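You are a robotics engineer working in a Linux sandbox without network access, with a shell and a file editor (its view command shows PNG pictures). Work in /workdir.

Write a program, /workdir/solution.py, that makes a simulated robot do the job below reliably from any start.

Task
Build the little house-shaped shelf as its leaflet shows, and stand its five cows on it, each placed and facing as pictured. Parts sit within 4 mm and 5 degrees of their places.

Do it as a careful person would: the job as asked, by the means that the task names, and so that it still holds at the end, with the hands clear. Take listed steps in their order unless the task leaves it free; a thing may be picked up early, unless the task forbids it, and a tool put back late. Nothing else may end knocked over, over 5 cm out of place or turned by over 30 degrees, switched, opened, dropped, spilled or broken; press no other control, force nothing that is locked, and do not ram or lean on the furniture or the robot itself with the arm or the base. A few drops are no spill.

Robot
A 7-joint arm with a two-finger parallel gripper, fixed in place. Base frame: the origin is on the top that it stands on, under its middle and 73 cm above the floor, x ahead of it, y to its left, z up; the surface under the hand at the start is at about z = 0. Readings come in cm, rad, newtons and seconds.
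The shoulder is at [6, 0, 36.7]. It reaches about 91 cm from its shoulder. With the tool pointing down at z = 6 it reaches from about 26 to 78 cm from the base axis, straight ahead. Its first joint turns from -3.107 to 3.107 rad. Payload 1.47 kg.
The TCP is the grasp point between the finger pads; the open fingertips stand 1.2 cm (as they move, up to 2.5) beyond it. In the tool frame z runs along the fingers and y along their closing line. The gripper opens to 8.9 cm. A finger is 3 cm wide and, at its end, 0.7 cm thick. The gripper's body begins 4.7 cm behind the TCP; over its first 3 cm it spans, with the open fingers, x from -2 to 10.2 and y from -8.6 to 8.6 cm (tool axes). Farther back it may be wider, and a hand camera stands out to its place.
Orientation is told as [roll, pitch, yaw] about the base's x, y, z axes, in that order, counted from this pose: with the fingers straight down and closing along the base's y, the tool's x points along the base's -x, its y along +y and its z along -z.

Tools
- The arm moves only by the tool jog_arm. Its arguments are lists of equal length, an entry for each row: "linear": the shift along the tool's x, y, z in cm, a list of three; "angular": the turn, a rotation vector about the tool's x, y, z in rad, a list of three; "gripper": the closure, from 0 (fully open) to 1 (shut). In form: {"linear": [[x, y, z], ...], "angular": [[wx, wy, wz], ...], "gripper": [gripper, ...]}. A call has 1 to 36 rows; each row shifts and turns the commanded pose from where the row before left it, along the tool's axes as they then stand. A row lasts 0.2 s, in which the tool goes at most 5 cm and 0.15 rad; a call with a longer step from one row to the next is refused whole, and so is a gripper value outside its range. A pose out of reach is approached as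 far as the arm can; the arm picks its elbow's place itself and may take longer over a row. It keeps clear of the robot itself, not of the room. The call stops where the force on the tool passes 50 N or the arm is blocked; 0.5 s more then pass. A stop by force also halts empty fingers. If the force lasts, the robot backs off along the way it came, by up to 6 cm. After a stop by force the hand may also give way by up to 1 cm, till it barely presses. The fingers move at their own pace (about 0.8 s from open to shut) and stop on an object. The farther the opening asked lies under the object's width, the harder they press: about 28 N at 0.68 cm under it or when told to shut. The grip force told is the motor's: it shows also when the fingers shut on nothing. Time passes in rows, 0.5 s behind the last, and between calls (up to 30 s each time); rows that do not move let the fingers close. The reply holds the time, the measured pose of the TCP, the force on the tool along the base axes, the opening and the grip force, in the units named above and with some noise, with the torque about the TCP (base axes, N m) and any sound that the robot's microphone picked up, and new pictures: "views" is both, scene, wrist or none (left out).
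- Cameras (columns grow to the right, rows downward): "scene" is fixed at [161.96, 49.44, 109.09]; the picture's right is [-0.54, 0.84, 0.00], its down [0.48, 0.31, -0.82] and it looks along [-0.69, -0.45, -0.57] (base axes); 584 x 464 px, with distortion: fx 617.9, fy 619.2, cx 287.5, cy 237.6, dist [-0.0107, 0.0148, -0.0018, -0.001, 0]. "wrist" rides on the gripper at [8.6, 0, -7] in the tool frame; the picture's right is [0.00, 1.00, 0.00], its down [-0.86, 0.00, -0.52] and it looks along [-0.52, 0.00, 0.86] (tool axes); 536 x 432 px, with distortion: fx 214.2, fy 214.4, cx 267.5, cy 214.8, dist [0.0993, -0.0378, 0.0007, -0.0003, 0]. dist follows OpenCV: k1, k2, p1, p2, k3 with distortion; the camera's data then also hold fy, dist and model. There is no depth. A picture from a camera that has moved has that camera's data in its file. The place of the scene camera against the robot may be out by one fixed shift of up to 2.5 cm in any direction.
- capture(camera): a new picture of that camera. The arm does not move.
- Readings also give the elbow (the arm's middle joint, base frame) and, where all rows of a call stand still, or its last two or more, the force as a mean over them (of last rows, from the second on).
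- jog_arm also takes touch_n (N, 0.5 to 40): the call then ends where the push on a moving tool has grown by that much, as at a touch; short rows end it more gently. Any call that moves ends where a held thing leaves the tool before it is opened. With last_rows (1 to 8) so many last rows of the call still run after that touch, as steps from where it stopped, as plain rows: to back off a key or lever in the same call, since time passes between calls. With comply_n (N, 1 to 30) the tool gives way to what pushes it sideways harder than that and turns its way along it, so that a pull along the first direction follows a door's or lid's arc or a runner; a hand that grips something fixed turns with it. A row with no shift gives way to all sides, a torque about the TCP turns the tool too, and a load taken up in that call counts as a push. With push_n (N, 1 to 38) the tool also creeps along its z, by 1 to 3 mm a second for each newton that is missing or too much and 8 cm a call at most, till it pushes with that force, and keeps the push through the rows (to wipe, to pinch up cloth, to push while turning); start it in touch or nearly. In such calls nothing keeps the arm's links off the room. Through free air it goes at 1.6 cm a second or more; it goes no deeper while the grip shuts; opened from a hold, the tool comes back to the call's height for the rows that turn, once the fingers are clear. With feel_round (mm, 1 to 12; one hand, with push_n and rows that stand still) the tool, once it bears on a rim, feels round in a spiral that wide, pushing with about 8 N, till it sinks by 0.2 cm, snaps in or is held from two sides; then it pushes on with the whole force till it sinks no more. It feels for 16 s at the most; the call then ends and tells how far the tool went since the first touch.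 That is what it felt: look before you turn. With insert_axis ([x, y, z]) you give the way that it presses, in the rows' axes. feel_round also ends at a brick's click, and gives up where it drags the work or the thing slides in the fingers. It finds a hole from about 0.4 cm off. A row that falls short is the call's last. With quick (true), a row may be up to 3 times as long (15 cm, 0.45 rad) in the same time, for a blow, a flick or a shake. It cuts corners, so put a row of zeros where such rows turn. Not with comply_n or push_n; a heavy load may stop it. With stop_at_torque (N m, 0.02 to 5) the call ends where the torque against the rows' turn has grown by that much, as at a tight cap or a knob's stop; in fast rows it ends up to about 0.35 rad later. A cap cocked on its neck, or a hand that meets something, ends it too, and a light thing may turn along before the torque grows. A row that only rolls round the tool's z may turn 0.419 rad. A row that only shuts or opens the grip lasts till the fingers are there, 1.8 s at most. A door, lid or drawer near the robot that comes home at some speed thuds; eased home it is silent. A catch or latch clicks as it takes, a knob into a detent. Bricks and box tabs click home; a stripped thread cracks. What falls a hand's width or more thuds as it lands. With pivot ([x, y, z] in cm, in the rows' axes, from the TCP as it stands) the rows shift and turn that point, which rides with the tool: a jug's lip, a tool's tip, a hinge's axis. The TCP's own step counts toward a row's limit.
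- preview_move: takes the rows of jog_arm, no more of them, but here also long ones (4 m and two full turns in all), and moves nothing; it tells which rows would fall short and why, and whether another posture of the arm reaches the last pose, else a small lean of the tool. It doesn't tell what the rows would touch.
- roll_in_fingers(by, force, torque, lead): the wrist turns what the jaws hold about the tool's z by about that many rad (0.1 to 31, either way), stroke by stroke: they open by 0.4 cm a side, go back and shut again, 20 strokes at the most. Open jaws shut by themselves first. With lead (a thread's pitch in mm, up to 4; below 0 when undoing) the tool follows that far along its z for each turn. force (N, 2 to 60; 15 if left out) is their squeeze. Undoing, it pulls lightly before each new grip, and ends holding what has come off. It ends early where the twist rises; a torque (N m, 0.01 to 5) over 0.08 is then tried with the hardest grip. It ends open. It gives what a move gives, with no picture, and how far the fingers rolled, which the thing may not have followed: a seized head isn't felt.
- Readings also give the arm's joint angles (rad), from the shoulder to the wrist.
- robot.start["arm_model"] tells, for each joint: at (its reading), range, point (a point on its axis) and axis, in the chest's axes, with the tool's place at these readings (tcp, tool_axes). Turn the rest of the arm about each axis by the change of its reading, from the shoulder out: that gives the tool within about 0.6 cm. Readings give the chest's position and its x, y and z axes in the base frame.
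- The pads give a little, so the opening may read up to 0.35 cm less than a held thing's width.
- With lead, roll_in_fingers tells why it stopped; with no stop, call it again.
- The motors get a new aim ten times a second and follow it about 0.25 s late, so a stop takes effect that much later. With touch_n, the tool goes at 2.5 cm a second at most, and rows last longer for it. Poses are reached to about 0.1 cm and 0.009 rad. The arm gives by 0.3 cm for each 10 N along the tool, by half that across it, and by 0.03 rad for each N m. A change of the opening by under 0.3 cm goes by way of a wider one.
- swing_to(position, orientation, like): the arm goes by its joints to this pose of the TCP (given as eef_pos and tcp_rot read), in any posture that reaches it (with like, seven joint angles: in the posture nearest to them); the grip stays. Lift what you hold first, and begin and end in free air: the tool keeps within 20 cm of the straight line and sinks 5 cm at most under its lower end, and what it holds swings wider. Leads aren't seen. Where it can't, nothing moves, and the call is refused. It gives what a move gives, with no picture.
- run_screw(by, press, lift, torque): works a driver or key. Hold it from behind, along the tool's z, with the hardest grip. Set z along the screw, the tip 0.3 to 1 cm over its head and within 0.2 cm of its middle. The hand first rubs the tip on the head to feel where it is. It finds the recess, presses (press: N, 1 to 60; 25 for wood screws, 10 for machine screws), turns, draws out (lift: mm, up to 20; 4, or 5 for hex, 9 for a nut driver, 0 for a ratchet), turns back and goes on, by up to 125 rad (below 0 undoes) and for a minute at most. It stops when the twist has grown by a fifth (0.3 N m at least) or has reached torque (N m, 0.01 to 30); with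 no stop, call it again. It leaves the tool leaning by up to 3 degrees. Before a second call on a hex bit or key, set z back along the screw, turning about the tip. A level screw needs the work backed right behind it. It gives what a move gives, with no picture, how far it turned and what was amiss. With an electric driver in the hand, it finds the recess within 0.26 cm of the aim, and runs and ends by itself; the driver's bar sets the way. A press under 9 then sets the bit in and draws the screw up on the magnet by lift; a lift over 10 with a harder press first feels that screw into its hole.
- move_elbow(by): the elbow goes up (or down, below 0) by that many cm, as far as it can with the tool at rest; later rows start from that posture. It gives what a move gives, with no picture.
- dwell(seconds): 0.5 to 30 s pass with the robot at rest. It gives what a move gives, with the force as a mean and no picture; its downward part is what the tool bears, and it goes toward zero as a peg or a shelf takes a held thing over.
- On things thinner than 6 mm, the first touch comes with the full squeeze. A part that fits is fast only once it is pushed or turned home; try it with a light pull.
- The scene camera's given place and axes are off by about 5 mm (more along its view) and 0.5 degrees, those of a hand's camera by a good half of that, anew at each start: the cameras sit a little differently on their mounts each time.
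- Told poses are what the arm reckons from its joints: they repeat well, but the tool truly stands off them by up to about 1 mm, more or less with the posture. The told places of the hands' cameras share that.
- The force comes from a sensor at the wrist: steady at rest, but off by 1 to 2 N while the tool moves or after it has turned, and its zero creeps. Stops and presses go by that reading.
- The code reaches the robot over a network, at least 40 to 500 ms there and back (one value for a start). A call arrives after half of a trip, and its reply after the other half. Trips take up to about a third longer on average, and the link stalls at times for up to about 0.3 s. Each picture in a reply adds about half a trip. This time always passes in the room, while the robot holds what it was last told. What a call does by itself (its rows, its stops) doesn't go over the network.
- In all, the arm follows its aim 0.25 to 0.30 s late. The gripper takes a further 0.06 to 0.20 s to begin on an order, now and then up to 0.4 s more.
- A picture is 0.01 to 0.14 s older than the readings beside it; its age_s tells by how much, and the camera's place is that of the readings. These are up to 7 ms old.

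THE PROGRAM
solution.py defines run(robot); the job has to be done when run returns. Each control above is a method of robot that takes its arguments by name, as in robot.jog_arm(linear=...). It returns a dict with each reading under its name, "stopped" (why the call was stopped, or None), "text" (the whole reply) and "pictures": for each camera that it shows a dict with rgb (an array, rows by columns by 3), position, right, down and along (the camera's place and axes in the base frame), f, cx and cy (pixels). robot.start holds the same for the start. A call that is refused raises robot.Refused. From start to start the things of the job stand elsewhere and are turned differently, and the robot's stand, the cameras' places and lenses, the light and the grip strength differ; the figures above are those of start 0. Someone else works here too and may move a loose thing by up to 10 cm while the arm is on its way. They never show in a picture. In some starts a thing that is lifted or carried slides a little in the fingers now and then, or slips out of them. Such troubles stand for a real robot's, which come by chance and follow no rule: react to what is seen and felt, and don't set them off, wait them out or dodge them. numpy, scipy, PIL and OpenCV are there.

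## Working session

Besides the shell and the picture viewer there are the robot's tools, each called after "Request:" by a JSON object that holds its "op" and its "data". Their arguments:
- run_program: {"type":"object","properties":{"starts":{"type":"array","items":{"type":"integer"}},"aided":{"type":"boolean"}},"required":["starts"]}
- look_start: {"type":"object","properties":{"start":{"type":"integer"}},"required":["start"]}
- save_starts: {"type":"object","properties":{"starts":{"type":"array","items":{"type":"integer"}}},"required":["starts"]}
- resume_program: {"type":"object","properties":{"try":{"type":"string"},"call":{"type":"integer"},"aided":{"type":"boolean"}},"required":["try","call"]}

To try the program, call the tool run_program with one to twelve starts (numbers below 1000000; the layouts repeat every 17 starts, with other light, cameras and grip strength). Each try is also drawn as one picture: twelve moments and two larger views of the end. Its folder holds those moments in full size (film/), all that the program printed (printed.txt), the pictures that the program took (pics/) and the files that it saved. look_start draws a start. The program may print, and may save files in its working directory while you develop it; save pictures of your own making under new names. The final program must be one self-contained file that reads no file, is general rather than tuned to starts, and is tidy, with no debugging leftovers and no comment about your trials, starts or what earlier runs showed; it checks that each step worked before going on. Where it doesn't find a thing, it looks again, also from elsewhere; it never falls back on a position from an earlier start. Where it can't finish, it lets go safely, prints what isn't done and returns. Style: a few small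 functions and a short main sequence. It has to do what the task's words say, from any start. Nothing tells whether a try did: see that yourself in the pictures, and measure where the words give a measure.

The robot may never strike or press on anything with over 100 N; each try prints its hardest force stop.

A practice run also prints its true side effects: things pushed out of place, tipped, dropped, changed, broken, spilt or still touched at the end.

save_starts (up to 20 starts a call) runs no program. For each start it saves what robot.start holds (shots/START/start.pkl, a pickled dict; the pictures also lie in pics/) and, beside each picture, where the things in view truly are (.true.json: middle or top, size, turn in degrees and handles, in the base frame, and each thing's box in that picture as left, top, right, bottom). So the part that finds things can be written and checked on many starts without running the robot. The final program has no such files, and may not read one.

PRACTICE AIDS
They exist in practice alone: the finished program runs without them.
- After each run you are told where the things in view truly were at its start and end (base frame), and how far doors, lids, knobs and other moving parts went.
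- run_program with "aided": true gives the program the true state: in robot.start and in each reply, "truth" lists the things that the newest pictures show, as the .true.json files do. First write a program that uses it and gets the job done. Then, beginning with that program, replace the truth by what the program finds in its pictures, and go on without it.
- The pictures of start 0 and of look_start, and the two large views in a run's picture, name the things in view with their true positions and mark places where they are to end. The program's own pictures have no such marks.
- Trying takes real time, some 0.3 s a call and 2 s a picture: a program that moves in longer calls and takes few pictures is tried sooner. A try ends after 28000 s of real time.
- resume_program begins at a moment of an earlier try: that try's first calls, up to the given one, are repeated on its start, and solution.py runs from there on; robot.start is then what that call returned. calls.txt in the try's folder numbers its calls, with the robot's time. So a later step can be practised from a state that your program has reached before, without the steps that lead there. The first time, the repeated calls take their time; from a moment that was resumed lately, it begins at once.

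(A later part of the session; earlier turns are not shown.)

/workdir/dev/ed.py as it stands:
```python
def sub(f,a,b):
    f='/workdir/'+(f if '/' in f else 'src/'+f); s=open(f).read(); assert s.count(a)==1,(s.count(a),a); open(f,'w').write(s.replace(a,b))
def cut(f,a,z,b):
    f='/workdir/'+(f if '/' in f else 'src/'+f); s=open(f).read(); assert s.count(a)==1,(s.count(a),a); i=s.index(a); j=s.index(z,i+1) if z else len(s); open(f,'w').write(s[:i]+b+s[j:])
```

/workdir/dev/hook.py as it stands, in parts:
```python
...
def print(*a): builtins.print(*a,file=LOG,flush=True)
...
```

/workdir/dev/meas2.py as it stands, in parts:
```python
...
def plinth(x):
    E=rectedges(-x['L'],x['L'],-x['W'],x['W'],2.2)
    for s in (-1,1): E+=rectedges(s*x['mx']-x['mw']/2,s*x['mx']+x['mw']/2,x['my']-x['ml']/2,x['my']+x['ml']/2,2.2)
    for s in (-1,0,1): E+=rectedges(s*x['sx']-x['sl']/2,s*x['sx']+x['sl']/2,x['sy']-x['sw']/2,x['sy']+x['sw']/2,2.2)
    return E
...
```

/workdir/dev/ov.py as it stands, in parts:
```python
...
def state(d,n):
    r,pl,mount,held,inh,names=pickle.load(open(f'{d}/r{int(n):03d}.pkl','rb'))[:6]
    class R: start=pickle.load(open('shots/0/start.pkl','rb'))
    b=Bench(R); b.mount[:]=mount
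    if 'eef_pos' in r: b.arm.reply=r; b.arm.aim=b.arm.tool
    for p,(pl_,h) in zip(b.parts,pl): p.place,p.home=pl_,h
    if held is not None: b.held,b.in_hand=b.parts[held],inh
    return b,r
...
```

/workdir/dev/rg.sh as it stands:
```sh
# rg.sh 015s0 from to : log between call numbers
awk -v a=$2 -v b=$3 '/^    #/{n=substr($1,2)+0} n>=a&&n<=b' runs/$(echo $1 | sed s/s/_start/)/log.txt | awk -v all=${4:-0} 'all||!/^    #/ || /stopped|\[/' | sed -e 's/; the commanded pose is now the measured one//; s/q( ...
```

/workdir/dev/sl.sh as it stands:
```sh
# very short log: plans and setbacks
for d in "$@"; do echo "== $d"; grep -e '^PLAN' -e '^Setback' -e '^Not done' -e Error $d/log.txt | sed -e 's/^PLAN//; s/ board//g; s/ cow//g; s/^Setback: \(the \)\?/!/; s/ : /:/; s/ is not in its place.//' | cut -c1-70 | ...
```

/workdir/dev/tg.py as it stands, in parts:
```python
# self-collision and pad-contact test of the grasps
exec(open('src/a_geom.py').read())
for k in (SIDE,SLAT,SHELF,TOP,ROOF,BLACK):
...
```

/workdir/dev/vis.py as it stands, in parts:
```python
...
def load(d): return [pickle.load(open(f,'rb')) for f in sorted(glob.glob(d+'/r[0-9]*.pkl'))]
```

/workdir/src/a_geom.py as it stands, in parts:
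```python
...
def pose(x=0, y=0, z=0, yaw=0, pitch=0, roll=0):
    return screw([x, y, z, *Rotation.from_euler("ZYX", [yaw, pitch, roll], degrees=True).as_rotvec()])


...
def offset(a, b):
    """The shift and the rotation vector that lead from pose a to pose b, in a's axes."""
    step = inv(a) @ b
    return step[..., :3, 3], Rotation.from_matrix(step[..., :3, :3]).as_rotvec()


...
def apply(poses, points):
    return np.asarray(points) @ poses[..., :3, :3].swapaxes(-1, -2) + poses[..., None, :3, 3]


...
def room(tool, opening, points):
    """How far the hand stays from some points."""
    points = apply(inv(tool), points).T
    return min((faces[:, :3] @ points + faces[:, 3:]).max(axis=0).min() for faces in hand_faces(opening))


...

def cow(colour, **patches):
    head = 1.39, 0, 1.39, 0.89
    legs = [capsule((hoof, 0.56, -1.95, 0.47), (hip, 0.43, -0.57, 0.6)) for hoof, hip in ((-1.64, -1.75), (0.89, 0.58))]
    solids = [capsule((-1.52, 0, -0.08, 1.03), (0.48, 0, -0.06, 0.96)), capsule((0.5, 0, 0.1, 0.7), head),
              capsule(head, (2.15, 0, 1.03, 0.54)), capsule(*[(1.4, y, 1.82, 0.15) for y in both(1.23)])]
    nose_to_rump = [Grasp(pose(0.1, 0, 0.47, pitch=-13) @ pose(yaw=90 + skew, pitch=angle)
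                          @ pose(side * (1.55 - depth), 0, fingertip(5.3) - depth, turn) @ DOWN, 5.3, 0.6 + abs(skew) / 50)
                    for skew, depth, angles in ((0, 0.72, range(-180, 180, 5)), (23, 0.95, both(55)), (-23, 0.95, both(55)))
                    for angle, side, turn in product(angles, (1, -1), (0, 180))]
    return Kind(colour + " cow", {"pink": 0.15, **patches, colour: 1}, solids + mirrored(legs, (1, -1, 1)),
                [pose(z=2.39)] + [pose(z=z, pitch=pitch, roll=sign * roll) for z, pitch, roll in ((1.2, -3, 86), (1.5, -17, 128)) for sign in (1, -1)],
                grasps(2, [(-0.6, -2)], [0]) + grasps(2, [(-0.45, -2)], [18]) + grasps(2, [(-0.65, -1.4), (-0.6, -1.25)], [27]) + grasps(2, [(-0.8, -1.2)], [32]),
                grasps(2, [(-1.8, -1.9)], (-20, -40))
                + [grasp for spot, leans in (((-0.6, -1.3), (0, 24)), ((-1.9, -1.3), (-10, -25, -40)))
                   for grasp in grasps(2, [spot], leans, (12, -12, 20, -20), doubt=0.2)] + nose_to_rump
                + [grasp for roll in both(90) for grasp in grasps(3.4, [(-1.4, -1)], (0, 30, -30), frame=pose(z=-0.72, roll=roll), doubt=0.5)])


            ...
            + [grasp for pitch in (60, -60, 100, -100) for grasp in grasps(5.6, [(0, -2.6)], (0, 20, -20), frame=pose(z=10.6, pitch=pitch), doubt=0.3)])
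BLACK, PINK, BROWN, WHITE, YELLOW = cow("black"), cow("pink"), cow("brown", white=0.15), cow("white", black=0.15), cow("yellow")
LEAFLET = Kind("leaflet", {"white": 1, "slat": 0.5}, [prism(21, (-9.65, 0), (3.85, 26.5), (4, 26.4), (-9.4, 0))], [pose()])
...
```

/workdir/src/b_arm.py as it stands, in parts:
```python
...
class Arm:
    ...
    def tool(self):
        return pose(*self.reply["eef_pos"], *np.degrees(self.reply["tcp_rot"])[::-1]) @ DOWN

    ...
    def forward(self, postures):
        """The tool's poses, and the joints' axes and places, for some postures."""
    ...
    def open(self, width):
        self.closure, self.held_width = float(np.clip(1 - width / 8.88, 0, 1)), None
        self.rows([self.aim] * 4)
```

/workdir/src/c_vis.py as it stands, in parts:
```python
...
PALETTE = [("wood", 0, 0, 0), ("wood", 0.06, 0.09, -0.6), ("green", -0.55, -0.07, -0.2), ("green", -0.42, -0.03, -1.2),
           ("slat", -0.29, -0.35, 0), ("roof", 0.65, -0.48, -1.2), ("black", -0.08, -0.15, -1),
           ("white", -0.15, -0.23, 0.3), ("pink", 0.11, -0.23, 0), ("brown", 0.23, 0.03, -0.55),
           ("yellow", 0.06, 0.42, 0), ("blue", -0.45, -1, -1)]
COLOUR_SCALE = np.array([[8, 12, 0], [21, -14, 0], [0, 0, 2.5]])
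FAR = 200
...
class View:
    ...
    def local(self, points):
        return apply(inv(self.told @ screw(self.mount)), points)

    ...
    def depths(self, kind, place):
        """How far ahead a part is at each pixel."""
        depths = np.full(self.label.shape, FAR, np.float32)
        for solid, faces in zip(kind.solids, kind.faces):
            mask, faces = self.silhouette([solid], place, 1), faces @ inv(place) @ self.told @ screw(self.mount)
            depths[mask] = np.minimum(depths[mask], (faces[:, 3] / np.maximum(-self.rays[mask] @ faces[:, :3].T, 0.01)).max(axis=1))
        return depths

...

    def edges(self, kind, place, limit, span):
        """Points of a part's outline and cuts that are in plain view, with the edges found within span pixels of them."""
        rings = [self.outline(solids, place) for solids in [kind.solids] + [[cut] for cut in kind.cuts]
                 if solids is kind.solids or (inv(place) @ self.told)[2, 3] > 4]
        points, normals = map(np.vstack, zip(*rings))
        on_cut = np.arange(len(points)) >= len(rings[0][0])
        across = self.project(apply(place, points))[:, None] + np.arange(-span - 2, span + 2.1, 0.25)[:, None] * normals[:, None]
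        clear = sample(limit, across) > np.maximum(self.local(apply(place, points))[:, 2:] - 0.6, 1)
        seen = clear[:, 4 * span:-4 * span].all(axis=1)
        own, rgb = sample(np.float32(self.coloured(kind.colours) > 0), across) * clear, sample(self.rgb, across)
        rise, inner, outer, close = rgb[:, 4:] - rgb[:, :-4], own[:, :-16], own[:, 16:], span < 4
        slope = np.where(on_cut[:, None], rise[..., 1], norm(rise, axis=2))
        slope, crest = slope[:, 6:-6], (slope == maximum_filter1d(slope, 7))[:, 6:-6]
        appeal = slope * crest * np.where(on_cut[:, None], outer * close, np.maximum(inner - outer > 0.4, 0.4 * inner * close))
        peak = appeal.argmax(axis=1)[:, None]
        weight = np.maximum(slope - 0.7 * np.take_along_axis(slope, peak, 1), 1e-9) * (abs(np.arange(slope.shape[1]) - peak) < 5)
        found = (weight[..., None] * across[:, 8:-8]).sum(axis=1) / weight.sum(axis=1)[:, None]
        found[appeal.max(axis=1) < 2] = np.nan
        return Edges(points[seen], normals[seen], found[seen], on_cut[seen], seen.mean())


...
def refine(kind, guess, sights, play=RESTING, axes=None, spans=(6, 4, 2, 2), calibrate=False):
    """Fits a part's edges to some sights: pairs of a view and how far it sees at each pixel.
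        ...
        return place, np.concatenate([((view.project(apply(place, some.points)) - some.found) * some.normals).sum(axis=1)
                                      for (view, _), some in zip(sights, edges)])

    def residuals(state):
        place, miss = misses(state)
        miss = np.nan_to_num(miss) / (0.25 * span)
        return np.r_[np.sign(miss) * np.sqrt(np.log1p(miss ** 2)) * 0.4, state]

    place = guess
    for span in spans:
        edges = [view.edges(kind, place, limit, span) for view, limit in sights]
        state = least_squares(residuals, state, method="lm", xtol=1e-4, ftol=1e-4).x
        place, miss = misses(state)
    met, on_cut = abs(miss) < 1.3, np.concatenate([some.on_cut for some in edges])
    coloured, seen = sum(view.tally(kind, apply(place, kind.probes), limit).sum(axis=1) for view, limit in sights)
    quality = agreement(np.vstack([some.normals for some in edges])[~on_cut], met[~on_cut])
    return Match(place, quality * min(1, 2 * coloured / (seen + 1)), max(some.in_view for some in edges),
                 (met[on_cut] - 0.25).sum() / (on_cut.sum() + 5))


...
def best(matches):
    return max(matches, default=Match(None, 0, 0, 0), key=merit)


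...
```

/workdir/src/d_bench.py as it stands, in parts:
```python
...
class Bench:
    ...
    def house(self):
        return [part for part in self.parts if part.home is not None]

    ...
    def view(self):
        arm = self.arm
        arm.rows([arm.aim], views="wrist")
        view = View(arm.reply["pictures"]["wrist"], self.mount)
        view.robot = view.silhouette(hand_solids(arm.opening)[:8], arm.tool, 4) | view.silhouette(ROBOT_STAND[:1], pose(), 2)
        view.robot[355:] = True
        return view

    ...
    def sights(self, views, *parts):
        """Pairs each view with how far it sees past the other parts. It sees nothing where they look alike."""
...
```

View /workdir/v/a.png

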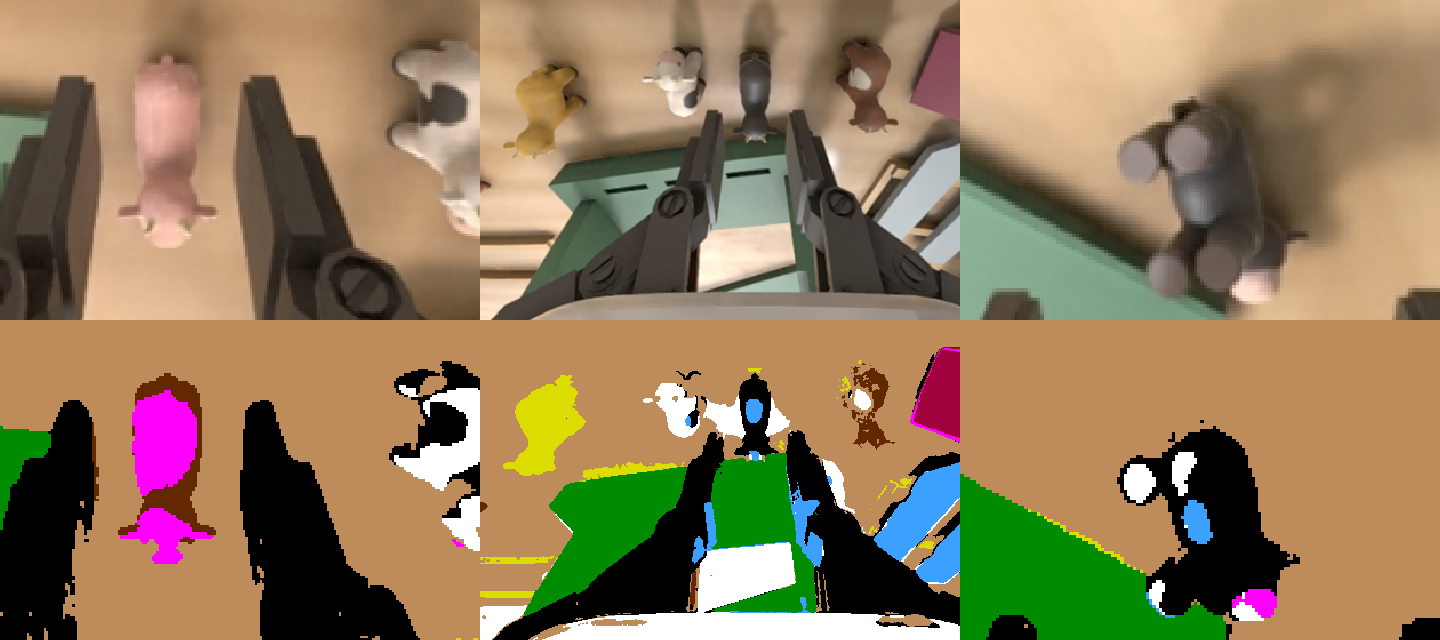

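```bash
cd /workdir; ls runs | tr '\n' ' '; for r in 012 013 014 015; do ls runs/${r}_*/r*.pkl | wc -l; done; du -sh runs; df -h . | tail -1; cat dev/tc.py
```

```text
002_start7 003_start7 004_start5 006_start0 007_start1 007_start4 007_start7 008_start12 008_start13 008_start15 008_start2 008_start3 008_start5 008_start6 008_start9 009_start1 009_start13 009_start3 010_start11 011_start11 011_start13 011_start2 011_start6 012_start0 012_start1 012_start13 012_start2 012_start3 012_start6 013_start10 013_start14 013_start2 013_start3 013_start7 013_start8 014_start0 014_start1 014_start3 014_start7 015_start0 015_start1 015_start15 015_start2 015_start3 015_start4 323
241
106
1129
2.5G	runs
/dev/vda        252G  4.0G   78G   5% /
# cow colours at true places, in survey views
import sys,time; A=sys.argv[1:]; __name__='x'
exec(open('dev/ov.py').read()); np.set_printoptions(suppress=True,precision=2,linewidth=200)
LAY=pickle.load(open('dev/layouts.pkl','rb')); rows=[]
for d in A:
    ns=[f[-7:-4] for f in sorted(glob.glob(d+'/r[0-9]*.pkl'))][:8 if d[5:8]>'008' else 4]; b,_=state(d,sorted(glob.glob(d+'/r[0-9]*.pkl'))[9][-7:-4]) if d[5:8]>'008' else state('runs/011_start6',sorted(glob.glob('runs/011_start6/r[0-9]*.pkl'))[0][-7:-4])
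    b.held=None; b.arm.rows=lambda *a,**k:None; V=[]; tr=LAY[int(d.split('start')[1])%17]; o=[]; ims=[]
    for n in ns:
        r=pickle.load(open(f'{d}/r{n}.pkl','rb')); b.arm.reply=r if isinstance(r,dict) else r[0]; V.append(b.view())
    for p in b.parts[10:]:
        t=[t for t in tr if p.kind.name in t['name']][0]; p.place=pose(*t['centre'][:2],2.39,t['yaw'])
    for p in b.parts[10:]:
        L=[];T=[]; S=b.sights(V,p); p.place=refine(p.kind,p.place,S).place; P=apply(p.place,p.kind.probes*[.9,.3,.8]); vs=[]
        for v,lim in S:
            u=np.int32(np.clip(np.round(v.project(P)[v.tally(p.kind,P,lim)[1]>0]),0,(535,431))); 
            if len(u)<60: continue
            L+=[PALETTE[i][0] for i in v.label[u[:,1],u[:,0]]]; tone = np.log(v.rgb + 4) @ np.float32([[1, 0, 0], [-1, 1, 1], [0, -1, 0]]); woody = ((tone > (0.1, 0.15, 3.8)) & (tone < (0.55, 0.7, 6))).all(axis=2); W=np.median(tone[woody],0)
            T+=list(tone[u[:,1],u[:,0]]-W); vs.append((np.ptp(u,axis=0).max(),v,u))
        _,v,u=max(vs,key=lambda x:x[0]); ims.append(cv2.resize(cv2.getRectSubPix(v.picture['rgb'][...,::-1].copy(),(50,50),tuple(u.mean(0))),(100,100)))
        from collections import Counter
        o.append('%s %s'%(np.median(T,0),','.join('%s%d'%(k[:3],100*c/len(L)) for k,c in Counter(L).most_common(2))))
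    print(d[5:],W,*o); rows.append(np.hstack(ims))
while len(rows)%3: rows.append(rows[0]*0)
cv2.imwrite('v/a.png',np.vstack([np.hstack(rows[i:i+3]) for i in range(0,len(rows),3)]))
```

```bash
cd /workdir; cat > dev/ds.py <<'EOF'
# collect pixel tones per class from believed places
import sys,time; A=sys.argv[1:]; __name__='x'
exec(open('dev/ov.py').read())
def toneof(v):
    tone = np.log(v.rgb + 4) @ np.float32([[1, 0, 0], [-1, 1, 1], [0, -1, 0]])
    woody = ((tone > (0.1, 0.15, 3.8)) & (tone < (0.55, 0.7, 6))).all(axis=2)
    wood = np.median(tone[woody], axis=0) if woody.any() else np.array([0.22, 0.3, 4.9])
    green = (abs(tone - wood - (-0.55, -0.07, -0.2)) < (0.15, 0.15, 0.5)).all(axis=2)
    if green.sum() > 500: wood[:2] = 0.4 * wood[:2] + 0.6 * (np.median(tone[green], axis=0)[:2] + (0.57, 0.07))
    return tone-wood
out=[]; cows=[]; rng=np.random.default_rng(0)
for d in A[1:]:
    fs=sorted(glob.glob(d+'/r[0-9]*.pkl'),key=lambda f:int(f.split('/r')[-1][:-4]))[9:70]
    for f in fs[::max(1,len(fs)//16)]:
        n=f.split('/r')[-1][:-4]; b,r=state(d,n); b.arm.rows=lambda *a,**k:None
        if 'wrist' not in r['pictures'] or any(p.place is None for p in b.parts): continue
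        v=b.view(); T=toneof(v); pl=lambda p:b.arm.tool@b.in_hand if p is b.held else p.place
        D=np.array([v.depths(p.kind,pl(p)) for p in b.parts]); who=np.where(D.min(0)<FAR,D.argmin(0),-1); who[v.robot]=-2
        for i,p in enumerate(b.parts):
            m=cv2.erode(np.uint8(who==i),None,iterations=2)>0
            if m.sum()<60 or p is b.held: continue
            if p.kind.is_cow:
                t=[t for t in r.get('truth',[]) if p.kind.name in t['name']]
                if not t or norm(t[0]['centre']-p.place[:3,3])>.3 or t[0]['tilt']>3: continue
                cows.append((d,n,i))
                ring=(cv2.dilate(np.uint8(m),None,iterations=14)>0)&(cv2.erode(np.uint8(who==-1),None,iterations=2)>0)
                if ring.sum()>100: out.append((d,'wood',T[ring][rng.integers(ring.sum(),size=100)]))
            out.append((d,p.kind.name,T[m][rng.integers(m.sum(),size=100)]))
pickle.dump((out,cows),open(A[0],'wb'))
EOF
(python dev/ds.py /tmp/d1.pkl runs/011_* runs/012_* runs/014_* & python dev/ds.py /tmp/d2.pkl runs/013_* runs/015_*; wait); cat > dev/dp.py <<'EOF'
import pickle,numpy as np,cv2
exec(''.join(open(f'src/{f}.py').read() for f in ('a_geom','c_vis')))
O=sum((pickle.load(open(f'/tmp/d{i}.pkl','rb'))[0] for i in (1,2)),[])
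names=['wood','black cow','pink cow','brown cow','white cow','yellow cow','slat','roof']
ims=[]
for n in names:
    T=np.vstack([t for d,k,t in O if k==n]); L=cKDTree([COLOUR_SCALE @ e[1:] for e in PALETTE]).query(T@COLOUR_SCALE.T)[1]
    from collections import Counter
    print(n,len(T),[(k,round(100*c/len(T))) for k,c in Counter(PALETTE[i][0] for i in L).most_common(5)])
    col=[]
    for a,b_,sa,sb,ob in ((0,1,250,250,0),(0,2,250,100,.6)):
        H=np.zeros((300,300)); u=np.int32(np.clip(np.c_[150+T[:,a]*sa,150-(T[:,b_]+ob)*sb],0,299)); np.add.at(H,(u[:,1],u[:,0]),1); H=gaussian_filter(H,1); im=cv2.applyColorMap(np.uint8(255*(H/H[1:-1,1:-1].max()).clip(0,1)**.35),cv2.COLORMAP_INFERNO)
        for e in PALETTE: cv2.putText(im,e[0][:2],(int(150+e[1+a]*sa)-5,int(150-(e[1+b_]+ob)*sb)+3),0,.35,(0,255,0))
        cv2.putText(im,n,(5,15),0,.5,(255,255,255)); col.append(im)
    ims.append(np.vstack(col))
cv2.imwrite('v/a.png',np.hstack(ims[:6]))
EOF
rm -f v/a.png; python dev/dp.py
```

```text
wood 73000 [('wood', 97), ('white', 2), ('black', 0), ('green', 0), ('yellow', 0)]
black cow 11600 [('black', 77), ('wood', 7), ('green', 5), ('white', 5), ('pink', 3)]
pink cow 16300 [('pink', 78), ('brown', 14), ('white', 3), ('wood', 2), ('black', 2)]
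brown cow 15600 [('brown', 72), ('wood', 11), ('white', 7), ('pink', 6), ('black', 3)]
white cow 16300 [('white', 68), ('black', 20), ('wood', 9), ('pink', 3), ('slat', 0)]
yellow cow 17400 [('yellow', 89), ('wood', 7), ('pink', 3), ('brown', 1), ('black', 0)]
slat 40900 [('slat', 88), ('white', 5), ('black', 4), ('wood', 3), ('green', 1)]
roof 15900 [('roof', 93), ('wood', 2), ('brown', 2), ('pink', 2), ('black', 0)]
```

View /workdir/v/a.png

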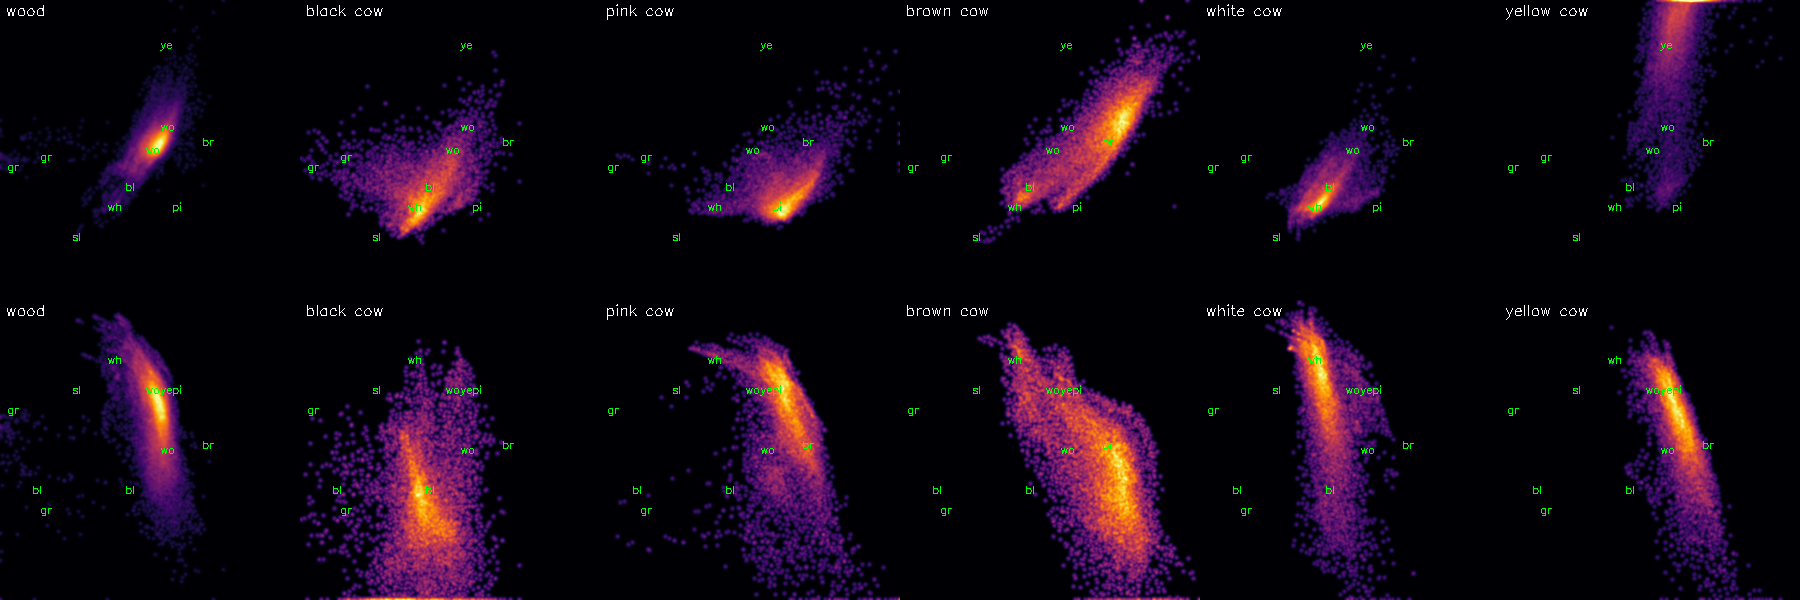

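```bash
cd /workdir; cat > dev/tq.py <<'EOF'
# cow match quality at right and wrong places
import sys,time; A=sys.argv[1:]; __name__='x'
exec(open('dev/ov.py').read()); np.set_printoptions(suppress=True,precision=2,linewidth=200)
C=sum((pickle.load(open(f'/tmp/d{i}.pkl','rb'))[1] for i in (1,2)),[]); R=[]; last=None; rng=np.random.default_rng(0)
for d,n,i in C:
    if (d,n)!=last: b,r=state(d,n); b.arm.rows=lambda *a,**k:None; v=None; last=d,n
    p=b.parts[i]; dist=norm(p.place[:3,3]-r['pictures']['wrist']['position'])
    if dist>24: continue
    v=v or b.view(); S=b.sights([v],p); m=refine(p.kind,p.place,S)
    if m.in_view<.5: continue
    a=rng.uniform(0,360); w=refine(p.kind,pose(*apply(pose(yaw=a),[(4,0,0)])[0])@p.place,S); f=refine(p.kind,p.place@pose(yaw=180),S)
    R.append((i,m.quality,w.quality*(w.in_view>.3),f.quality,norm(offset(m.place,p.place)[0]),np.degrees(norm(offset(m.place,p.place)[1]))))
    if m.quality<.3 and A: print(d,n,i,m[1:])
R=np.array(R)
for i in range(10,15):
    r=R[R[:,0]==i]; print(b.parts[i].kind.name[:5],len(r),'pos',np.percentile(r[:,1],[0,5,25,50]),'neg',np.percentile(r[:,2],[75,95,100]),'flip',np.percentile(r[:,3]-r[:,1],[50,95,100]),'err',np.percentile(r[:,4],[50,95]),np.percentile(r[:,5],[50,95]))
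EOF
python dev/tq.py; cd dev; cat > p.py <<'EOF'
from ed import *
sub('c_vis.py','("black", -0.08, -0.15, -1),\n','("black", -0.08, -0.15, -1), ("black", -0.15, -0.26, -0.7),\n')
sub('a_geom.py','cow("black"), cow("pink"), cow("brown", white=0.15), cow("white", black=0.15), cow("yellow")','cow("black", "white"), cow("pink", "brown"), cow("brown", "white"), cow("white", "black"), cow("yellow", "pink")')
sub('a_geom.py','def cow(colour, **patches):','def cow(colour, patches):')
sub('a_geom.py','{"pink": 0.15, **patches, colour: 1}','{"pink": 0.15, patches: 0.15, colour: 1}')
EOF
python p.py; cd ..; python dev/tq.py; cd dev; cat > p.py <<'EOF'
from ed import *
sub('c_vis.py','''    place = guess
    for span in spans:
        edges = [view.edges(kind, place, limit, span) for view, limit in sights]''','''    place, vague = guess, kind.is_cow and min(view.local([guess[:3, 3]])[0, 2] for view, _ in sights) < 25
    for span in spans:
        edges = [view.edges(kind, place, limit, span + vague, span < 4) for view, limit in sights]''')
sub('c_vis.py','abs(miss) < 1.3,','abs(miss) < 1.3 + 0.8 * vague,')
sub('c_vis.py','def edges(self, kind, place, limit, span):','def edges(self, kind, place, limit, span, close):')
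sub('c_vis.py','rise, inner, outer, close = rgb[:, 4:] - rgb[:, :-4], own[:, :-16], own[:, 16:], span < 4','rise, inner, outer = rgb[:, 4:] - rgb[:, :-4], own[:, :-16], own[:, 16:]')
EOF
python p.py; cd ..; python dev/tq.py 1
```

```text
yello 41 pos [0.48 0.55 0.61 0.68] neg [0.02 0.1  0.15] flip [-0.45 -0.25 -0.15] err [0.07 0.19] [0.77 1.78]
pink  23 pos [0.12 0.28 0.46 0.62] neg [0.01 0.09 0.19] flip [-0.3  -0.12 -0.04] err [0.11 0.27] [0.88 3.16]
brown 30 pos [0.24 0.43 0.5  0.55] neg [0.   0.05 0.06] flip [-0.4  -0.15 -0.01] err [0.08 0.18] [0.42 1.64]
white 25 pos [0.26 0.5  0.54 0.61] neg [0.02 0.08 0.15] flip [-0.36 -0.18 -0.16] err [0.06 0.13] [0.92 5.92]
black 50 pos [0.23 0.29 0.52 0.67] neg [0.02 0.06 0.12] flip [-0.36 -0.13 -0.01] err [0.09 0.33] [0.63 5.96]
yello 41 pos [0.48 0.55 0.61 0.68] neg [0.02 0.1  0.15] flip [-0.45 -0.25 -0.15] err [0.07 0.19] [0.77 1.78]
pink  23 pos [0.28 0.54 0.65 0.69] neg [0.03 0.1  0.13] flip [-0.43 -0.16  0.02] err [0.13 0.27] [1.23 5.06]
brown 30 pos [0.24 0.43 0.5  0.55] neg [0.   0.05 0.06] flip [-0.4  -0.15 -0.01] err [0.08 0.18] [0.42 1.64]
white 25 pos [0.26 0.47 0.54 0.61] neg [0.02 0.07 0.15] flip [-0.35 -0.19 -0.09] err [0.06 0.13] [0.92 5.92]
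black 50 pos [0.19 0.33 0.6  0.68] neg [0.03 0.08 0.11] flip [-0.36 -0.14 -0.09] err [0.1  0.31] [0.75 6.66]
runs/015_start4 179 13 (np.float64(0.26428199661067003), np.float64(1.0), np.float64(0.0))
yello 41 pos [0.6  0.62 0.67 0.8 ] neg [0.02 0.12 0.28] flip [-0.48 -0.23 -0.01] err [0.07 0.19] [0.74 1.82]
pink  23 pos [0.36 0.64 0.76 0.8 ] neg [0.02 0.17 0.18] flip [-0.44 -0.17 -0.1 ] err [0.11 0.27] [1.22 4.91]
brown 30 pos [0.33 0.51 0.57 0.64] neg [0.01 0.06 0.07] flip [-0.39 -0.05  0.22] err [0.07 0.18] [0.39 1.66]
white 25 pos [0.26 0.53 0.68 0.75] neg [0.05 0.16 0.23] flip [-0.41 -0.08 -0.02] err [0.06 0.11] [0.93 2.26]
black 50 pos [0.3  0.36 0.66 0.77] neg [0.04 0.09 0.15] flip [-0.34 -0.15 -0.01] err [0.1  0.29] [0.8  6.71]
```

```bash
cd /workdir; cat > dev/pk.py <<'EOF'
# pokes per fitting
import sys,re
for d in sys.argv[1:]:
    out=[]; cur=None
    for l in open(d+'/log.txt'):
        if l.startswith('PLAN'):
            cur=[l.split()[1][:4],[]] if 'home' in l and 'cow' not in l else None
            if cur: out.append(cur)
        m=re.match(r'  push#\d+ to (\S+) at \((\S+) (\S+) (\S+)\) (TOUCH)?',l)
        if m and cur: cur[1].append([float(x) for x in m.groups()[:4]]+[bool(m[5])])
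    f=lambda x:('%.2f'%x).replace('0.','.')
    print(d[5:],' | '.join('%s %d(%s %s)%s'%(n,len(P),f(P[-1][1]),f(P[-1][2]),f(p[-1][3])) for n,p in out for P in [[q for q in p if q[0]==p[0][0]]] if P))
EOF
python dev/pk.py runs/013_* runs/015_*; sh dev/rg.sh 015s15 395 452 1 | cut -c1-120 | grep -v -e 'check' | tail -60
```

```text
013_start10 side 1(.02 .01).08 | side 1(.04 -.05).05
013_start14 side 1(-.04 -.00).09 | side 1(.02 .00).07
013_start2 side 1(.01 -.04).10 | side 1(.03 -.03).07
013_start3 side 1(-.03 -.03).06 | side 1(.03 -.02).11
013_start7 side 1(-.01 -.06).12 | side 1(.03 .01).04
013_start8 side 1(.02 -.01).12 | side 1(.07 -.01).08 | shel 1(-.01 .02).00 | slat 1(.04 -.04)-.04 | slat 1(.01 .01).93 | slat 10(-.06 .05).06 | slat 4(-.03 .09).21 | top 1(.02 .01).02 | roof 1(-.01 .00)-.03
015_start0 side 1(.06 .03).07 | side 1(-.12 -.05)-.00 | shel 1(.04 -.03)4.39 | shel 1(.01 -.04)4.28 | shel 1(.01 .00)4.35 | shel 1(-.01 -.02)4.39 | shel 1(.03 -.07)4.49 | shel 1(-.01 -.02)4.42 | shel 1(.05 -.04)4.42
015_start1 side 1(.02 .01).09 | side 6(.15 -.08).10 | shel 1(-.03 .01)4.30 | shel 1(-.01 -.04)4.35 | shel 2(.04 .04)-.03 | slat 1(-.01 -.04)-.01 | slat 1(.01 -.04)-.04 | slat 1(-.01 -.01).82
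015_start15 side 1(-.04 .02).07 | side 1(-.05 .00).05 | shel 1(.01 .06)-.11 | slat 1(.03 .03).11 | slat 1(.04 -.06).06 | slat 3(-.01 -.06).04 | top 30(.66 .40)2.19 | top 24(.13 -.70)2.21 | top 3(.11 -.15)2.14 | top 1(.02 .04).83 | top 1(.06 -.02).90
015_start2 side 2(-.01 .04).07 | side 1(.13 -.03).07
015_start3 side 5(-.17 -.02).12 | side 3(.05 -.09)-.05 | shel 1(-.04 .14)4.46
015_start4 side 1(-.05 .01).12 | side 1(.04 -.00).02
#415 jog 4  t843 (21.04 -45.43 4.11) F(-.1 .3 .2) w 2.04 20.8   
#416 jog 6  t845 (20.99 -45.37 7.13) F(.1 -.1 -.1) w 2.04 20.6   
#417 jog 8  t848 (20.97 -45.30 25.07) F(.0 -.2 -.4) w 2.04 21.2   
#418 swi 0  t850 (49.38 -30.77 25.19) F(-.3 -.0 -.4) w 2.04 20.9   
#419 jog 1 V t852 (49.53 -30.54 25.19) F(-.3 -.2 -.1) w 2.04 20.4   
TRUE white cow (3.8 -1.1 23.5) 1.0 13
track#419 house q0.97 v0.22 (.09 .03 -.00)(.0 .0 .0)
#420 jog 1  t853 (49.42 -30.61 25.27) F(-.4 -.0 -.2) w 2.04 20.9   
#421 jog 7  t855 (49.39 -30.58 15.22) F(-.4 -.2 -.4) w 2.04 20.7   
#422 jog 1 touch=10 t856 (49.39 -30.59 14.74) F(-.1 -.0 -.1) w 2.04 20.8   
#423 jog 1 V t857 (49.39 -30.59 14.75) F(-.1 .1 -.2) w 2.04 20.9   
TRUE slat (-5.3 3.0 9.3) .0 0
TRUE white cow (3.9 -1.0 13.1) 1.0 13
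#424 jog 12 touch=4 t861 (49.39 -30.61 13.81) F(.4 .3 .7) w 2.04 21.1  st 12 
push#424 to -.10 at (.056 -.034 .092) TOUCH
#425 jog 4  t863 (49.40 -30.61 13.81) F(.2 .2 .0) w 2.48 .0   
#426 jog 9  t865 (49.34 -30.60 17.87) F(-.1 .2 .0) w 2.48 .1   
#427 jog 3  t867 (49.30 -30.54 23.79) F(.4 .3 -.2) w 2.48 .1   
#428 swi 0  t869 (49.86 -30.60 24.13) F(.2 .7 -.2) w 2.48 .1   
#429 swi 0  t871 (50.09 -31.09 26.07) F(.2 1.0 -.1) w 2.48 .0   
#430 jog 1 V t872 (50.13 -31.08 26.08) F(.2 .8 .0) w 2.48 .0   
TRUE slat (-5.3 2.9 9.3) .0 0
TRUE white cow (3.9 -.5 12.0) -1.0 0
#431 swi 0  t874 (49.67 -36.97 24.71) F(.4 .9 .2) w 2.48 .1   
#432 jog 1 V t874 (49.69 -36.98 24.74) F(.3 .7 .2) w 2.48 .0   
track#432 house q0.94 v0.76 (-.06 -.09 .00)(-.0 -.0 .1)
PLAN#432 top board : 3 g0 home
#433 jog 4  t878 (49.69 -36.98 24.74) F(.3 .7 .2) w 6.8 .1   
#434 swi 0  t880 (63.23 -40.10 22.74) F(.1 .8 .0) w 6.8 .2   
#435 swi 0  t882 (72.92 -43.58 23.04) F(-.0 1.8 -.3) w 6.8 .1   
#436 jog 8  t884 (72.91 -43.61 4.99) F(.3 1.4 -.5) w 6.8 .1   
#437 jog 1 V t885 (72.91 -43.62 5.02) F(.3 1.4 -.1) w 6.8 .0   
find#437 top bo True  q0.99 v0.67 (.01 -.08 -.02)(-.0 .0 .0) 
#438 jog 1  t887 (72.87 -43.75 5.00) F(-.1 1.3 -.1) w 6.8 .0   
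#439 jog 6 touch=6 t889 (72.91 -43.71 2.67) F(.1 -.1 .3) w 6.8 .0   
#440 jog 4  t891 (72.91 -43.71 2.68) F(.3 .1 .6) w 5.6 20.5   
#441 jog 1 V t892 (72.91 -43.71 2.68) F(.3 .2 .5) w 5.6 20.9   
TRUE slat (5.2 2.7 9.3) .0 1
TRUE slat (-.0 2.5 9.3) .0 3
TRUE shelf (-.1 -.6 9.1) .0 0
TRUE brown cow (-4.0 -.9 12.0) 1.0 0
TRUE white cow (3.9 -.7 12.0) -1.0 0
#442 jog 5  t894 (72.89 -43.66 5.66) F(-.1 -.5 -.5) w 5.6 20.6   
#443 jog 8  t896 (72.91 -43.65 23.63) F(.3 .1 -.3) w 5.6 21.1   
#444 swi 0  t899 (51.23 -31.51 23.21) F(-.1 .1 -.2) w 5.6 21.0   
#445 jog 1 V t900 (51.25 -31.57 23.20) F(-.2 .3 -.3) w 5.6 21.1   
TRUE slat (5.2 2.6 9.3) .0 2
TRUE slat (-.0 2.6 9.3) .0 2
TRUE shelf (-.1 -.7 9.1) .0 0
TRUE slotted top board (-.1 -.6 21.0) .0 0
track#445 house q0.00 v0.00 (.00 .00 .00)(-.0 -.0 .0)
#446 jog 1  t901 (51.24 -31.57 23.20) F(-.3 .3 -.1) w 5.6 20.5   
#447 jog 1  t902 (51.22 -31.50 22.15) F(-.1 -.1 -.5) w 5.6 21.1   
#448 jog 1 touch=10 t903 (51.22 -31.53 21.93) F(.1 .3 -.6) w 5.6 20.8   
#449 jog 1 V t904 (51.21 -31.52 21.92) F(.1 .4 -.6) w 5.6 21.2   
TRUE slotted top board (.0 -.7 19.8) .0 0
track#449 house q0.00 v0.00 (.00 .00 .00)(-.0 -.0 .0)
#450 jog 3  t906 (51.23 -31.50 21.12) F(.2 .3 -.8) w 5.6 20.4   
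#451 jog 1  t907 (51.22 -31.50 21.14) F(.2 .4 -.6) w 5.6 20.9   
#452 jog 1  t908 (51.27 -31.60 21.11) F(.3 .4 -.9) w 5.6 20.8   
```

```bash
cd /workdir; cat > /tmp/t.py <<'EOF'
__name__='x'
exec(open('dev/ov.py').read()); np.set_printoptions(suppress=True,precision=2,linewidth=200)
for n in (423,430,432,437,441):
    b,r=state('runs/015_start15',n)
    print(n,[round(room(b.arm.tool,b.arm.opening,p.points),1) for p in b.house()],[(t['centre'],t['tilt']) for t in r['truth'] if 'slat' in t['name']])
P=np.vstack([p.points for p in b.house()]); L=apply(inv(b.arm.tool),P); k=np.argsort(norm(L[:,:2],axis=1))[:3]; print(L[k],P[k]); print(r['elbow'],r['joint angles']); print(apply(inv(b.arm.tool),b.arm.forward(np.array([r['joint angles']]))[2][0]))
print(b.plinth.place)
EOF
python /tmp/t.py; ls runs/015_start15/film; grep -n -i -e thud -e heard runs/015_start15/log.txt | cut -c1-100 | head -5
```

```text
423 [np.float64(1.7), np.float64(0.8), np.float64(4.6), np.float64(2.5), np.float64(0.9), np.float64(0.8), np.float64(4.6), np.float64(4.5), np.float64(8.0)] [([59.0, -35.8, 9.3], 0), ([48.6, -34.9, 9.3], 0), ([53.8, -35.3, 9.3], 0)]
430 [np.float64(11.4), np.float64(5.4), np.float64(9.4), np.float64(6.4), np.float64(5.4), np.float64(5.4), np.float64(14.9), np.float64(9.4), np.float64(13.8)] [([59.0, -35.8, 9.3], 0), ([48.6, -34.9, 9.3], 0), ([53.8, -35.3, 9.3], 0)]
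432 [np.float64(10.4), np.float64(5.4), np.float64(9.3), np.float64(5.6), np.float64(4.2), np.float64(4.2), np.float64(14.3), np.float64(9.2), np.float64(13.5)] [([59.0, -35.8, 9.3], 0), ([48.6, -34.9, 9.3], 0), ([53.8, -35.3, 9.3], 0)]
437 [np.float64(3.1), np.float64(8.1), np.float64(2.3), np.float64(3.7), np.float64(6.2), np.float64(5.3), np.float64(9.6), np.float64(5.6), np.float64(8.4), np.float64(7.4)] [([59.0, -35.8, 9.3], 0), ([48.6, -34.9, 9.3], 0), ([53.8, -35.3, 9.3], 0)]
441 [np.float64(3.9), np.float64(8.1), np.float64(2.6), np.float64(3.9), np.float64(6.3), np.float64(5.4), np.float64(8.7), np.float64(7.1), np.float64(8.4), np.float64(5.8)] [([59.0, -35.8, 9.3], 0), ([48.6, -34.7, 9.3], 1), ([53.8, -34.9, 9.3], 3)]
[[  0.04  -8.63 -17.35]
 [  0.21  -8.63 -17.53]
 [ -0.12  -8.63 -17.17]] [[ 60.68 -36.08  15.63]
 [ 60.68 -36.08  15.87]
 [ 60.68 -36.08  15.38]]
[28.3, -19.61, 34.3] [-0.773, 1.482, 0.304, 0.759, 0.559, 0.487, -1.349]
[[-24.17 -49.21 -67.4 ]
 [-24.17 -49.21 -67.4 ]
 [ -8.24 -27.12 -56.58]
 [-10.46 -27.81 -51.88]
 [ -1.65  -7.45 -24.65]
 [ -1.65  -7.45 -24.65]
 [  0.01  -0.05 -14.94]]
[[ -1.    -0.08  -0.    54.14]
 [  0.08  -1.    -0.   -32.22]
 [ -0.    -0.     1.     0.01]
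 [  0.     0.     0.     1.  ]]
00_0s.png
01_76s.png
02_166s.png
03_260s.png
04_401s.png
05_614s.png
06_932s.png
07_1148s.png
08_1411s.png
09_1736s.png
10_2366s.png
11_2742s.png
```

```bash
cd /workdir; cat > dev/th3.py <<'EOF'
# still vs free in-hand fits at first look after each grip
import sys,time; A=sys.argv[1:]; __name__='x'
exec(open('dev/ov.py').read()); np.set_printoptions(suppress=True,precision=2,linewidth=200)
f2=lambda v,n=2:' '.join(('%.*f'%(n,x)).replace('0.','.') for x in v)
SL=[pose(x,0,z,pitch=p) for x,z in ((0,0),(.6,.6),(-.6,.6)) for p in range(-10,11,5)]
for d in A:
    prev=None; o=[]
    for f in sorted(glob.glob(d+'/r[0-9]*.pkl'),key=lambda f:int(f.split('/r')[-1][:-4]))[8:130]:
        h=pickle.load(open(f,'rb'))[3]; n=f.split('/r')[-1][:-4]
        if h is not None and h!=prev and h<10:
            b,r=state(d,n); b.arm.rows=lambda *a,**k:None; v=b.view(); p=b.held; S=b.sights([v],p); pl=b.arm.tool@b.in_hand; ax=b.arm.tool@pose(z=1.2)
            st=refine(p.kind,pl,S,(.02,.02,.02,.004,.003,.004),ax,(2,2))
            fr=best(refine(p.kind,ax@s@inv(ax)@pl,S,(.3,.02,.3,.004,.1,.004),ax) for s in (SL if st.quality<.85 else [pose()]))
            sh,tu=offset(ax,fr.place@inv(st.place)@ax)
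            o.append('%s%s %s/%s v%s (%s) %s'%(p.kind.name[:2],n,f2([st.quality]),f2([fr.quality]),f2([fr.in_view],1),f2(sh[::2]),f2([np.degrees(tu[1])],1)))
        prev=h
    print(d[5:],' | '.join(o))
EOF
(python dev/th3.py runs/013_start{8,10,14} runs/015_start{4,15} > /tmp/o1 & python dev/th3.py runs/015_start{0,1,2,3} > /tmp/o2; wait); cat /tmp/o1 /tmp/o2
```

```text
013_start8 si037 .95/.98 v.6 (-.06 .07) .6 | si084 .91/.91 v.6 (-.12 .09) .8 | sh164 .98/.98 v.4 (-.02 -.02) .4 | sl200 .25/.99 v.5 (-.38 .17) 2.2 | sl245 .31/.96 v.5 (.40 .14) -4.2 | sl279 .25/.96 v.6 (-.29 .23) 1.4 | sl387 .23/.89 v.5 (.00 .10) -1.3 | to554 .99/.99 v.5 (.01 -.01) -.0 | to574 .85/.85 v.8 (-.00 .00) .0 | ro622 .92/.92 v.8 (-.04 .03) .3
013_start10 si038 .99/.98 v.5 (-.08 .07) .6 | si082 .14/.86 v.6 (.08 -.21) -1.4
013_start14 si036 .19/.99 v.6 (-.26 .09) .8 | si079 .45/.92 v.6 (-.20 .00) .9
015_start4 si052 .04/.99 v.6 (-.16 .34) -2.9 | si160 .76/.83 v.6 (-.15 .12) 1.1
015_start15 si034 .99/.99 v.6 (-.11 .06) .8 | si097 .89/.92 v.6 (-.11 .05) .6 | sh225 .98/.98 v.3 (.01 .02) -.0 | sl277 .99/.99 v.5 (-.01 -.02) .1 | sl308 .96/.96 v.5 (-.05 -.02) .1 | sl339 .92/.98 v.5 (-.04 -.01) -.2 | to445 .99/.99 v.5 (.03 -.04) -.2 | to664 .97/.97 v.5 (-.11 .10) .0
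015_start0 si035 .20/.98 v.6 (-.17 .13) .8 | si077 .65/.93 v.9 (-.08 .01) .3 | sh180 .42/.99 v.4 (-.07 .16) 4.3 | sh276 .98/.98 v.4 (.00 -.09) .9 | sh339 .98/.96 v.4 (.00 -.09) .9 | sh399 .73/.98 v.4 (-.06 .03) 3.3 | sh460 .98/.98 v.4 (-.00 -.06) .7 | sh523 .64/.91 v.4 (.04 -.20) 1.1 | sh596 .94/.83 v.4 (.06 -.22) -.2
015_start1 si036 .12/.99 v.6 (-.17 .31) -2.6 | si064 .95/.92 v.6 (-.11 .09) .6 | sh323 .93/.98 v.3 (-.04 -.02) -.4 | sh386 .98/.98 v.4 (-.03 .04) -1.1 | sh448 .21/.98 v.4 (-.09 -.02) -.8 | sh485 .94/.98 v.4 (-.06 .06) -.6 | sl526 .91/.98 v.5 (-.01 -.09) -.0 | sl588 .91/.98 v.5 (.02 -.00) -.7 | sl616 .99/.99 v.5 (-.05 .07) .0
015_start2 si038 .57/.92 v.6 (-.21 .10) 1.0 | si087 .96/.96 v.6 (-.03 .01) .2
015_start3 si056 .14/.97 v.8 (-.14 -.03) .1 | si133 .55/.97 v.9 (.02 .22) -.1 | si169 .20/.97 v.6 (.27 .48) .8 | sh312 .41/.99 v.4 (-.14 .35) 2.8
```

```bash
cd /workdir; W=2500 sh dev/sl.sh runs/015_start15 | cut -c430-1400; grep -n 'push#' runs/015_start15/log.txt | tail -8 | cut -c1-80
```

```text
 g0 home|!top does not go in|#650 top:3 g1 home|!plinth is not where it was|#844 top:3 g1 home|!top is not where it was|#870 top:3 g1 home|!plinth is not where it was|#913 top:3 g1 home|!plinth is not where it was|#957 top:3 g1 home|!plinth is not where it was|#1001 top:3 g1 home|!plinth is not where it was|#1045 top:3 g1 home|!plinth is not where it was|#1089 top:3 g1 home|!plinth is not where it was|#1133 top:3 g1 home|!plinth is not where it was|#1177 top:3 g1 home|!plinth is not where it was|#1221 top:3 g1 home|!plinth is not where it was|#1266 top:3 g1 home|!top is not where it was|#1292 top:3 g1 home|!as the top now sits in the fingers, the hand does not fit into the ho|#1345 top:3 g2 home|!top does not sit right|#1414 top:3 g3 home|!top did not stay where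 it was put|4x !hand cannot get at the top|Not done: the top|Not done: the yellow|Not done: the roof|

1872:  push#1319 to 1.10 at (0.071 0.011 2.147) TOUCH
1882:  push#1326 to 1.10 at (0.108 -0.147 2.141) TOUCH
1939:  push#1364 to 1.10 at (0.020 0.043 1.279) 
1941:  push#1365 to -0.10 at (0.017 0.002 0.985) TOUCH
1962:  push#1374 to -0.10 at (-0.021 0.007 0.816) TOUCH
1984:  push#1386 to -0.10 at (0.006 0.009 0.827) TOUCH
2064:  push#1437 to 1.10 at (0.063 -0.017 1.100) 
2066:  push#1438 to -0.10 at (0.080 -0.016 0.902) TOUCH
```

```bash
cd /workdir; sh dev/rg.sh 015s15 815 826 | cut -c1-110;echo ..; sh dev/rg.sh 015s15 844 850| cut -c1-110; echo ..;  sh dev/rg.sh 015s15 878 895| cut -c1-110; echo ..; sh dev/rg.sh 015s15 1360 1392 | cut -c1-110; rm -f v/a.png; ls runs/015_start15/r{88,136}?.pkl
```

```text
TRUE slotted top board (-.4 -1.2 19.2) .0 0
track#815 house q0.03 v0.16 (-.02 -.14 .00)(.0 .0 .2)
Setback: the plinth is not where it was
find#824 top bo True  q0.97 v0.68 (.33 .51 .03)(.0 -.0 -.0) 
..
find#844 plinth True  q0.95 v0.74 (.01 -.01 -.02)(-.1 .0 -.1) 
check#844 slat q0.91 v0.42 c0.00 (.00 -.51 -.05)(.9 .2 .2)
check#844 brown  q0.86 v0.95 c0.00 (-.05 -.32 -.02)(.3 .3 .9)
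check#844 white  q0.85 v1.00 c0.00 (-.03 -.27 .01)(.1 -.1 -1.9)
check#844 black  q0.84 v0.64 c0.00 (.04 -.28 -.09)(-.2 -.2 3.2)
PLAN#844 top board : 3 g1 home
TRUE black cow (-3.9 -.7 4.6) 3.0 0
check#850 top bo q0.00 v0.74 c0.00 (.41 -.25 -.00)(-.0 .0 -6.3)
find#850 top bo True  q0.54 v0.53 (-7.15 .68 -.03)(-.0 .0 -21.1) 
find#850 top bo True  q0.54 v0.53 (-.00 -.01 .00)(.0 .0 .0) 
Setback: the top board is not where it was
..
check#878 top bo q0.92 v0.51 c0.00 (.37 .34 .02)(-.0 .0 -.1)
TRUE slotted top board (.6 -.5 28.9) .0 0
track#884 house q0.00 v0.24 (.00 .00 .00)(-.0 .0 -.0)
Setback: the plinth is not where it was
find#893 top bo True  q0.98 v0.67 (.05 -.06 .05)(.0 -.0 .1) 
..
TRUE slotted top board (-.0 -.5 19.6) .0 0
track#1362 house q0.00 v0.00 (.00 -.00 .00)(-.0 -.0 .0)
push#1364 to 1.10 at (.020 .043 1.279) 
#1365 jog 14 touch=4 t2514 (56.43 -32.10 19.65) F(.1 -.2 1.2) w 5.6 20.8  st 5 
push#1365 to -.10 at (.017 .002 .985) TOUCH
TRUE side (-9.0 -.5 9.4) .0 1
TRUE slotted top board (-.3 -.6 17.8) .0 8
TRUE brown cow (-3.9 -.8 12.0) 2.0 0
TRUE white cow (4.0 -.7 12.0) -1.0 0
track#1368 house q0.00 v0.00 (.00 -.00 .00)(-.0 -.0 .0)
check#1368 top bo q0.81 v0.30 c0.00 (.08 -.06 -.00)(.3 -.2 -1.4)
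TRUE slat (5.2 2.7 9.3) .0 1
TRUE slotted top board (-.3 -.5 17.8) .0 8
TRUE brown cow (-3.8 -.7 12.0) 2.0 0
TRUE white cow (4.1 -.6 12.0) -2.0 0
check#1372 top bo q0.60 v0.26 c-.04 (.07 .01 .00)(.0 .0 -.2)
#1374 jog 11 touch=4 t2529 (56.45 -32.07 19.54) F(.0 -.1 .6) w 5.64 20.4  st 7 
push#1374 to -.10 at (-.021 .007 .816) TOUCH
TRUE side (-9.1 -.6 9.4) 1.0 1
TRUE slat (-5.2 2.9 9.3) .0 0
TRUE slat (5.2 2.9 9.3) .0 0
TRUE slotted top board (-.4 -.6 17.6) 1.0 7
TRUE brown cow (-3.7 -.7 12.0) 2.0 0
track#1377 house q0.00 v0.00 (.00 -.00 .00)(-.0 -.0 .0)
check#1377 top bo q0.87 v0.31 c0.00 (-.07 -.06 .00)(.4 -.1 -.5)
TRUE slotted top board (-.4 -.5 17.6) 1.0 7
check#1381 top bo q0.55 v0.26 c0.00 (.07 .03 .00)(.0 .0 -.3)
#1386 jog 10 touch=4 t2548 (56.44 -32.07 19.45) F(.2 .2 1.2) w 5.6 21.0  st 5 
push#1386 to -.10 at (.006 .009 .827) TOUCH
TRUE side (8.8 -.5 9.4) .0 0
TRUE side (-9.0 -.6 9.4) 1.0 1
TRUE shelf (-.0 -.6 9.1) 1.0 0
TRUE slotted top board (-.4 -.6 17.6) 1.0 7
TRUE brown cow (-3.7 -.7 12.0) 3.0 0
track#1389 house q0.00 v0.00 (.00 -.00 .00)(-.0 -.0 .0)
check#1389 top bo q0.82 v0.31 c0.00 (-.06 -.01 .00)(.3 -.1 -.2)
runs/015_start15/r1362.pkl
runs/015_start15/r1368.pkl
runs/015_start15/r884.pkl
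```

```bash
cd /workdir; rm -f v/a.png; python dev/ov.py v/a.png 015s15:884,850,1368,1389
```

```text
(no output)
```

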